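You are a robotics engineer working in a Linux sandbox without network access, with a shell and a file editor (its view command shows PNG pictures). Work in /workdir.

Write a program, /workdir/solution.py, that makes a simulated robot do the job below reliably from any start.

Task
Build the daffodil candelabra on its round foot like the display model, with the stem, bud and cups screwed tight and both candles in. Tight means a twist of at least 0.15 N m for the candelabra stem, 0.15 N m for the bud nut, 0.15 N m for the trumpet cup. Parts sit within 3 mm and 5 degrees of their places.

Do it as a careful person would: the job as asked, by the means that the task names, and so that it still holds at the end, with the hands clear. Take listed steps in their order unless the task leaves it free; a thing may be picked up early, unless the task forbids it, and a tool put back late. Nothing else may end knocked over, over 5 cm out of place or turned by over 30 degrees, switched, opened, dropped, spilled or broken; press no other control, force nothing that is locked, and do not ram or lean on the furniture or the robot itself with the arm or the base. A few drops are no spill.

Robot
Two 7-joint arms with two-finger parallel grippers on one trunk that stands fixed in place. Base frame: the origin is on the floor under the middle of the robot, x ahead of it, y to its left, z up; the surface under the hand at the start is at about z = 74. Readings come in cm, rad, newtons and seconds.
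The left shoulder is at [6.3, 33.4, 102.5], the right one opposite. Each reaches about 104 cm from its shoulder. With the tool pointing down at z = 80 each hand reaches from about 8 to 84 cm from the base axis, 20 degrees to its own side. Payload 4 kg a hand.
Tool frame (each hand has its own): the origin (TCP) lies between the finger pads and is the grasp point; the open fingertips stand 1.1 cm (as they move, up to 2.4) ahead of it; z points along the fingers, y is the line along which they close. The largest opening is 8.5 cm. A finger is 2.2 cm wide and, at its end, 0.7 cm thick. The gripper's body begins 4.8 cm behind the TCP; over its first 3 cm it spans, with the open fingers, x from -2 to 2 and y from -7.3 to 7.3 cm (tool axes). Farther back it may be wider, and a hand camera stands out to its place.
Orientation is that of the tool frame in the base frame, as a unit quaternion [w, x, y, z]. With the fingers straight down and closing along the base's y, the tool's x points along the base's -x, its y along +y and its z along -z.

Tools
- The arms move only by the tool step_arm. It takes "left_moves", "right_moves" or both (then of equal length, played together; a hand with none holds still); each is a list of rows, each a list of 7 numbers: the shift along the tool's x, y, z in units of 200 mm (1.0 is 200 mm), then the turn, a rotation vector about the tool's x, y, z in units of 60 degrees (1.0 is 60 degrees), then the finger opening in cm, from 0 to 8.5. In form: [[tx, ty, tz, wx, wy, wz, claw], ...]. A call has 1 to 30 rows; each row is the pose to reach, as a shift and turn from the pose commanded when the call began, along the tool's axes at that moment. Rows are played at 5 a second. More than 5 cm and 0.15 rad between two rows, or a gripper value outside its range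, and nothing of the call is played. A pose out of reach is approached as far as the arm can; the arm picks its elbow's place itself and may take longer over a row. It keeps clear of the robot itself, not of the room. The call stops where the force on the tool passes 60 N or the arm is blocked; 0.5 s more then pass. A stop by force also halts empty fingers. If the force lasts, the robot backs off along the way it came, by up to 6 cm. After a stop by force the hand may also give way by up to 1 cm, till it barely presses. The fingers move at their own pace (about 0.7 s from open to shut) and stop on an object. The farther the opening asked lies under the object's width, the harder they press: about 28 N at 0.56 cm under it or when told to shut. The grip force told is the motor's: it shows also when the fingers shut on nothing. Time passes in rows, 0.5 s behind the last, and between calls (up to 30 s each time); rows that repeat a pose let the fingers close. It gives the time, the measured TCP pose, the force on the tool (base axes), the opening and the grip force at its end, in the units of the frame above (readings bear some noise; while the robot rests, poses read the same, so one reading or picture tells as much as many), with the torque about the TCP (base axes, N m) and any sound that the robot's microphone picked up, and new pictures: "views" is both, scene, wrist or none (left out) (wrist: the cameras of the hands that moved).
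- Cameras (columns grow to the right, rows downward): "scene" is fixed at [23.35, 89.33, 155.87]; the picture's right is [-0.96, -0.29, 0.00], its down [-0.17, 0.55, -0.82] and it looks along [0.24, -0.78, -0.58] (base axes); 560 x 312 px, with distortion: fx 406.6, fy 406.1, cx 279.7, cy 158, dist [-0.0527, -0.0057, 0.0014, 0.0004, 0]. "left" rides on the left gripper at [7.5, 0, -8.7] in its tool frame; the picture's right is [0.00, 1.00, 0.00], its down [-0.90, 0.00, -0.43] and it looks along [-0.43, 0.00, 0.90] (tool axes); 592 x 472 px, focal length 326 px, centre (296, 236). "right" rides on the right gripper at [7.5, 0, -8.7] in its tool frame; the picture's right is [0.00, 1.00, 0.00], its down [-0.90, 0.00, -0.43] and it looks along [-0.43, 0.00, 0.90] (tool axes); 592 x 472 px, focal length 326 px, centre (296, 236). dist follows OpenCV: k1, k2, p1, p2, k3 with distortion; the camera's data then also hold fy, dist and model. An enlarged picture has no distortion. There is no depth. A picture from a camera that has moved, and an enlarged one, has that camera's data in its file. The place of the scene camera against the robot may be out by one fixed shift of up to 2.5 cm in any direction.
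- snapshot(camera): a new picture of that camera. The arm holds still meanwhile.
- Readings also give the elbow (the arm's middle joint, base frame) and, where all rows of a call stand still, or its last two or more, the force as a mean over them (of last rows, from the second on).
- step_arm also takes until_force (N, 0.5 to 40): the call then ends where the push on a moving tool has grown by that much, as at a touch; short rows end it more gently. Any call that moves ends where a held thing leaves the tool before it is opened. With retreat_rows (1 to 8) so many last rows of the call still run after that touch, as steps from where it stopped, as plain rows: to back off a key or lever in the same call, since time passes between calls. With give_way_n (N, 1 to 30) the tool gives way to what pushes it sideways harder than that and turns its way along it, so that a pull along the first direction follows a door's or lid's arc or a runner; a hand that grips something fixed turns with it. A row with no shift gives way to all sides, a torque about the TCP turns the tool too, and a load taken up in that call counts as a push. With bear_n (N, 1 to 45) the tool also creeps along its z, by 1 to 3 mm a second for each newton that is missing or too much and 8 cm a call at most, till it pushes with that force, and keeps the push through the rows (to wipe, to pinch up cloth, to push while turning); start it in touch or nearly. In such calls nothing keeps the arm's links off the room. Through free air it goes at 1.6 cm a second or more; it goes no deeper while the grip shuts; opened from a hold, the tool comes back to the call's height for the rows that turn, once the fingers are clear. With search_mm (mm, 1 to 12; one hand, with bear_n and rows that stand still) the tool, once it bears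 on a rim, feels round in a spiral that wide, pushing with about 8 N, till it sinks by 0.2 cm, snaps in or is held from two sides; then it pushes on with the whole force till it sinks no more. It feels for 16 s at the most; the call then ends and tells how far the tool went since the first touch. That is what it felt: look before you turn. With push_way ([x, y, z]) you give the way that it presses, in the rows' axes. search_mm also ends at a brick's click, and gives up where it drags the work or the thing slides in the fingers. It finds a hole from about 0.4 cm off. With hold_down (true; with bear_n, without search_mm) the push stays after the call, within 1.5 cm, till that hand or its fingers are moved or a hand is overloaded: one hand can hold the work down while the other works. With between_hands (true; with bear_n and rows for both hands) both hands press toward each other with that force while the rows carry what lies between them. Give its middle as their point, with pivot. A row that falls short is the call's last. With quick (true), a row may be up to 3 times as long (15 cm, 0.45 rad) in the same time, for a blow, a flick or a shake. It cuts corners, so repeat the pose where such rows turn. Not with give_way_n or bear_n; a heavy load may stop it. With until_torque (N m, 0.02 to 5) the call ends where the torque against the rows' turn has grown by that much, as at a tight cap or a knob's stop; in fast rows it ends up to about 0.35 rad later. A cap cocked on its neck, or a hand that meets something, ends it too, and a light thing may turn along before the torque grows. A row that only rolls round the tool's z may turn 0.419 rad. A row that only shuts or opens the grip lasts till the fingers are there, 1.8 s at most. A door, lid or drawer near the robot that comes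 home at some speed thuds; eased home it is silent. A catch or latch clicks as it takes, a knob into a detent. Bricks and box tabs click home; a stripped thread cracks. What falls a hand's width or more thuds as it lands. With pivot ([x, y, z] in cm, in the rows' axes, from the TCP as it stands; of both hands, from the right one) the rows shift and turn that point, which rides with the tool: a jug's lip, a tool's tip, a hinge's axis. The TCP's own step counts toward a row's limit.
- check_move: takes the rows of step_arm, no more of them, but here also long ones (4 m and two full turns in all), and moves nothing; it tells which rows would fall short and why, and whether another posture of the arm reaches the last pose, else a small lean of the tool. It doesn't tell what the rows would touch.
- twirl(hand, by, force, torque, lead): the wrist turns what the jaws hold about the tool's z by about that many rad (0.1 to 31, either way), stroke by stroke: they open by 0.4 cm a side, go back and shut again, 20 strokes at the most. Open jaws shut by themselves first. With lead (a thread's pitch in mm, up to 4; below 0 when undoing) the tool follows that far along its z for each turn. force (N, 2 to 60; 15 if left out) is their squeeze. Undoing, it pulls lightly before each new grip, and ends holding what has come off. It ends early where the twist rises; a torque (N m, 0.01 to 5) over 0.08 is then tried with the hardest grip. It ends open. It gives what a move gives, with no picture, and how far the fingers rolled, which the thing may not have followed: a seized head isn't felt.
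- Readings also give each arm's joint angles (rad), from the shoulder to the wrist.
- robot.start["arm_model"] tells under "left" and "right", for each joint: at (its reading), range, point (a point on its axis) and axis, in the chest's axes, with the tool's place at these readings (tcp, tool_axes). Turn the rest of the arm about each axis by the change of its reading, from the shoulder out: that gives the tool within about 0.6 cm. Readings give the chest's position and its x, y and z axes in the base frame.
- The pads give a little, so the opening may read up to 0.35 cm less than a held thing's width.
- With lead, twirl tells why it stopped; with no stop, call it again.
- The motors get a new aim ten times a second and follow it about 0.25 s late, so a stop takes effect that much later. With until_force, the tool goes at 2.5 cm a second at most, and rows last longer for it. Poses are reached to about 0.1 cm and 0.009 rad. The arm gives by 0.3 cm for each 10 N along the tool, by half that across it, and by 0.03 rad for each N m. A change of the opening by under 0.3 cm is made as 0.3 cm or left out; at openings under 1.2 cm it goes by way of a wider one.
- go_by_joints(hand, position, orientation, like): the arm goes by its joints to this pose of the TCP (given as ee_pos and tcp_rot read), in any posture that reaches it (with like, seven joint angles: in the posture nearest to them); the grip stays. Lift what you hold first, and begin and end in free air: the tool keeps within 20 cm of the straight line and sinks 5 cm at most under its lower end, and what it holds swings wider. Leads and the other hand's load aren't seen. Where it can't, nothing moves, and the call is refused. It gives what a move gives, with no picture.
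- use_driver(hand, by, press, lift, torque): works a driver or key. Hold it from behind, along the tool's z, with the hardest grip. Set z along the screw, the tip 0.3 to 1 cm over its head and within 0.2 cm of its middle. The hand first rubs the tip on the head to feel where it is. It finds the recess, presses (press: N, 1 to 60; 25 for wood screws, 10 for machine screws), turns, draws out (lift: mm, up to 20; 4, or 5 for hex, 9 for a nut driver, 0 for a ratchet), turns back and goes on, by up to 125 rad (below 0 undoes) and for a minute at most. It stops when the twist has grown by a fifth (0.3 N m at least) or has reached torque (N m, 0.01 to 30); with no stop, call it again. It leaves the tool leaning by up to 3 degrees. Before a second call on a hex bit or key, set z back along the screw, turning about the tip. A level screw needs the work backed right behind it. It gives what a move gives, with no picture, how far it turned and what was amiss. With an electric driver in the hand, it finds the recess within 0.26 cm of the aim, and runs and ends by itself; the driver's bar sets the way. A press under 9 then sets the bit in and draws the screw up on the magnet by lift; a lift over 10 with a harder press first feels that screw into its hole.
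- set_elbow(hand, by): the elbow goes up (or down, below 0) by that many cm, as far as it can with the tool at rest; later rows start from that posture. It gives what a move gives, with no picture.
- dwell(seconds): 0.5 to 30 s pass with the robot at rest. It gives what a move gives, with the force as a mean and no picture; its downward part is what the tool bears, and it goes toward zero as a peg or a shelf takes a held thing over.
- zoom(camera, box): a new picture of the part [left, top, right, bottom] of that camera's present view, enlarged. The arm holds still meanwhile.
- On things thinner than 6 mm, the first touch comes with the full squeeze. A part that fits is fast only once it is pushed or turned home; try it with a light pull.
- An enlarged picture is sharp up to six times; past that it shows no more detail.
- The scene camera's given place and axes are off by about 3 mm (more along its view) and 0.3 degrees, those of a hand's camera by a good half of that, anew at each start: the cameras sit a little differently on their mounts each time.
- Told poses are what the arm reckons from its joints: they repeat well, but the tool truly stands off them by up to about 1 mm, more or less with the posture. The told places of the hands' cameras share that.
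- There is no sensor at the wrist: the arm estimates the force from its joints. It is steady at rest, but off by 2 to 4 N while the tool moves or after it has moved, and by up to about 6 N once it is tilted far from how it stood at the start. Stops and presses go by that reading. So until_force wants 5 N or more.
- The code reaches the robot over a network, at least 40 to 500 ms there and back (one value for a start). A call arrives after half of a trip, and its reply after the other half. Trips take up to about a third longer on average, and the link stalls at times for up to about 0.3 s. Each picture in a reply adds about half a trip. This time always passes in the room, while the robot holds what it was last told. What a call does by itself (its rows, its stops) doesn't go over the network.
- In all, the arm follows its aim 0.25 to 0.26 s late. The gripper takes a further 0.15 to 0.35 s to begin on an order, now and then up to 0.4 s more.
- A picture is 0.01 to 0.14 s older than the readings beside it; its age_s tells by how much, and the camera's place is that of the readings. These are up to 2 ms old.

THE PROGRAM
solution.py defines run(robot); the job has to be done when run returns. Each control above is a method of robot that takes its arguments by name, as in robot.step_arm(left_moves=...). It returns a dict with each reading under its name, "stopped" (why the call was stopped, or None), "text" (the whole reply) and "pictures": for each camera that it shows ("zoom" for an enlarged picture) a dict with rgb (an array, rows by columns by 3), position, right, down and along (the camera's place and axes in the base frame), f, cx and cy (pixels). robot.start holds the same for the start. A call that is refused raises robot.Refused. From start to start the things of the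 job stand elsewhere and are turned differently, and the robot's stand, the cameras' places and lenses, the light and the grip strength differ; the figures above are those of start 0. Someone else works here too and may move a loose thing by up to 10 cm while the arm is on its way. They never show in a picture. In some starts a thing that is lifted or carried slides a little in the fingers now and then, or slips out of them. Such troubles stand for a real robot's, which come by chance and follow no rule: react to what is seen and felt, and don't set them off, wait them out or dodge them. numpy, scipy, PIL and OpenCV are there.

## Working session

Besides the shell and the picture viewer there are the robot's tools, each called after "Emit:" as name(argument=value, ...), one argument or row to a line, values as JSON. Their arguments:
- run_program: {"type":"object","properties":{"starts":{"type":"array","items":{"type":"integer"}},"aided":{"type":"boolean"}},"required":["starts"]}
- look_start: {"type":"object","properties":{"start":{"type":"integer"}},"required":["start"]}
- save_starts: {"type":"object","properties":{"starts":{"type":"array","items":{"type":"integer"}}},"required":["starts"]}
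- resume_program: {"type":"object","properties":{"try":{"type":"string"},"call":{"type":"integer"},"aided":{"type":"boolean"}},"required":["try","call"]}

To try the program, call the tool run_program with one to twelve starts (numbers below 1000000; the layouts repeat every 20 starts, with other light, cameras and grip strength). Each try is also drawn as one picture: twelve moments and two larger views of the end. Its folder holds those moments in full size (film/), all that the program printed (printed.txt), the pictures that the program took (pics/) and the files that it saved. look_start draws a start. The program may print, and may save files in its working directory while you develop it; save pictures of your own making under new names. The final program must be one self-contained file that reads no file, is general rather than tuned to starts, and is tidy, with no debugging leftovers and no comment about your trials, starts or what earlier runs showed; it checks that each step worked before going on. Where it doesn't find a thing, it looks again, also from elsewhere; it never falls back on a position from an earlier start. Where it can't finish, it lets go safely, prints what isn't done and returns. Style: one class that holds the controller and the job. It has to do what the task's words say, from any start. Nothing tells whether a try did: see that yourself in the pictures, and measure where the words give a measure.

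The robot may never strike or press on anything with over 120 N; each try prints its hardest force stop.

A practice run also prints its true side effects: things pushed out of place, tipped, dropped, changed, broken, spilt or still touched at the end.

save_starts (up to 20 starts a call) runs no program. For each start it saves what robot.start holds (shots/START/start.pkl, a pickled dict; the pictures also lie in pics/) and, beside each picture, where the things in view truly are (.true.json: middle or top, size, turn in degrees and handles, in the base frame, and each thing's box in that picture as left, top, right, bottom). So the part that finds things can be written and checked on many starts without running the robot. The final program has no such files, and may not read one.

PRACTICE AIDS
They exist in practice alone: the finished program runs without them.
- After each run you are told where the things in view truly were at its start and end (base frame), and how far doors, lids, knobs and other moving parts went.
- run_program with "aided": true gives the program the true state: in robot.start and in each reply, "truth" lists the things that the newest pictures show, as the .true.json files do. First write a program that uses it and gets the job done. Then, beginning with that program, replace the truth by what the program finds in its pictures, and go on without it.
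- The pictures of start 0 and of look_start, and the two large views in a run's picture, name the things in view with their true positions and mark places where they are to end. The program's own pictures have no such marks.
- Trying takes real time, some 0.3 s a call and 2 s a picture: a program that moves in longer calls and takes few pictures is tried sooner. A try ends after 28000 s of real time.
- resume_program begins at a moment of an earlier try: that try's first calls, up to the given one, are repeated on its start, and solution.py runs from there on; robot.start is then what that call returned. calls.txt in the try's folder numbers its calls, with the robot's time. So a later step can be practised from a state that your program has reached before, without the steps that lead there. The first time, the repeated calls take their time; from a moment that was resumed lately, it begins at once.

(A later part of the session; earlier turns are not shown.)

View /workdir/view/end040.png

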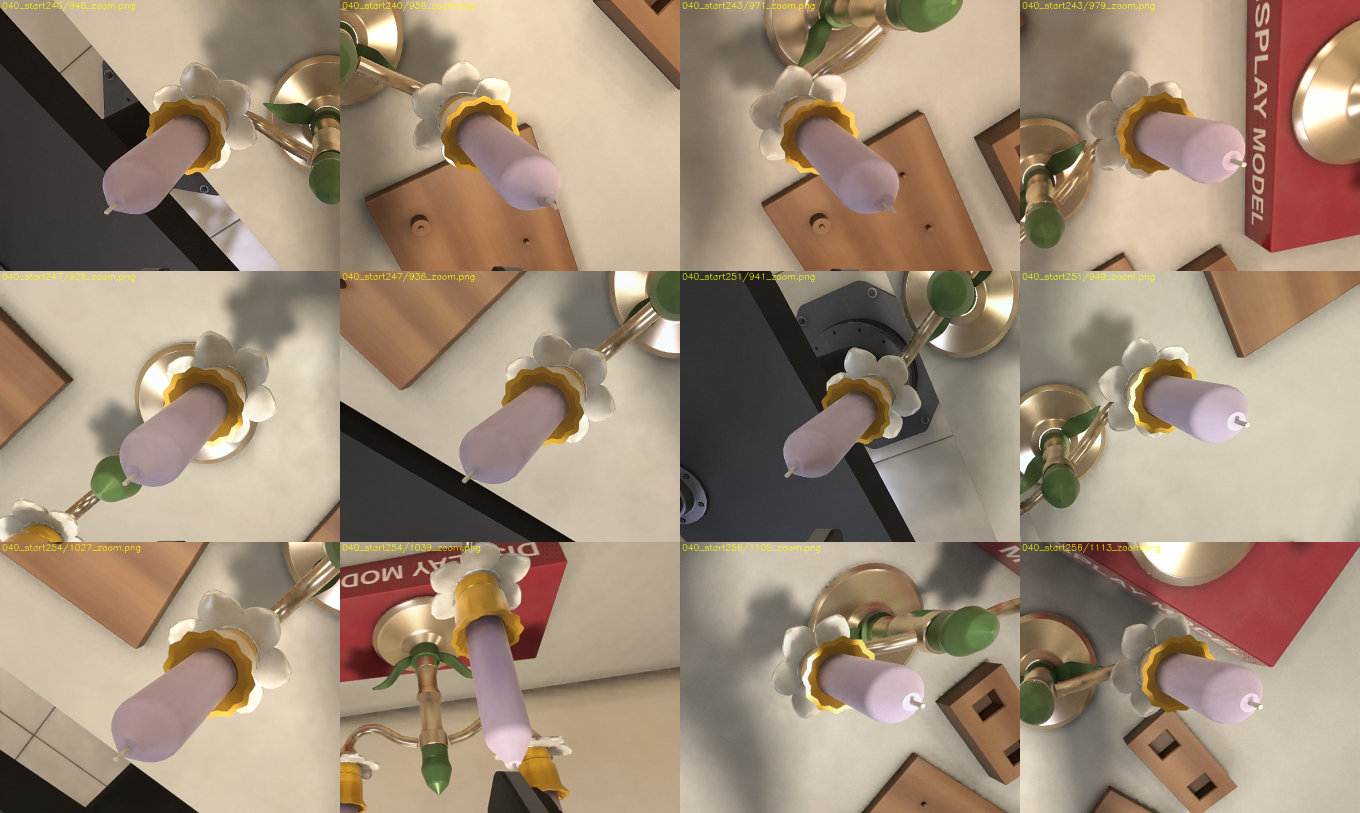

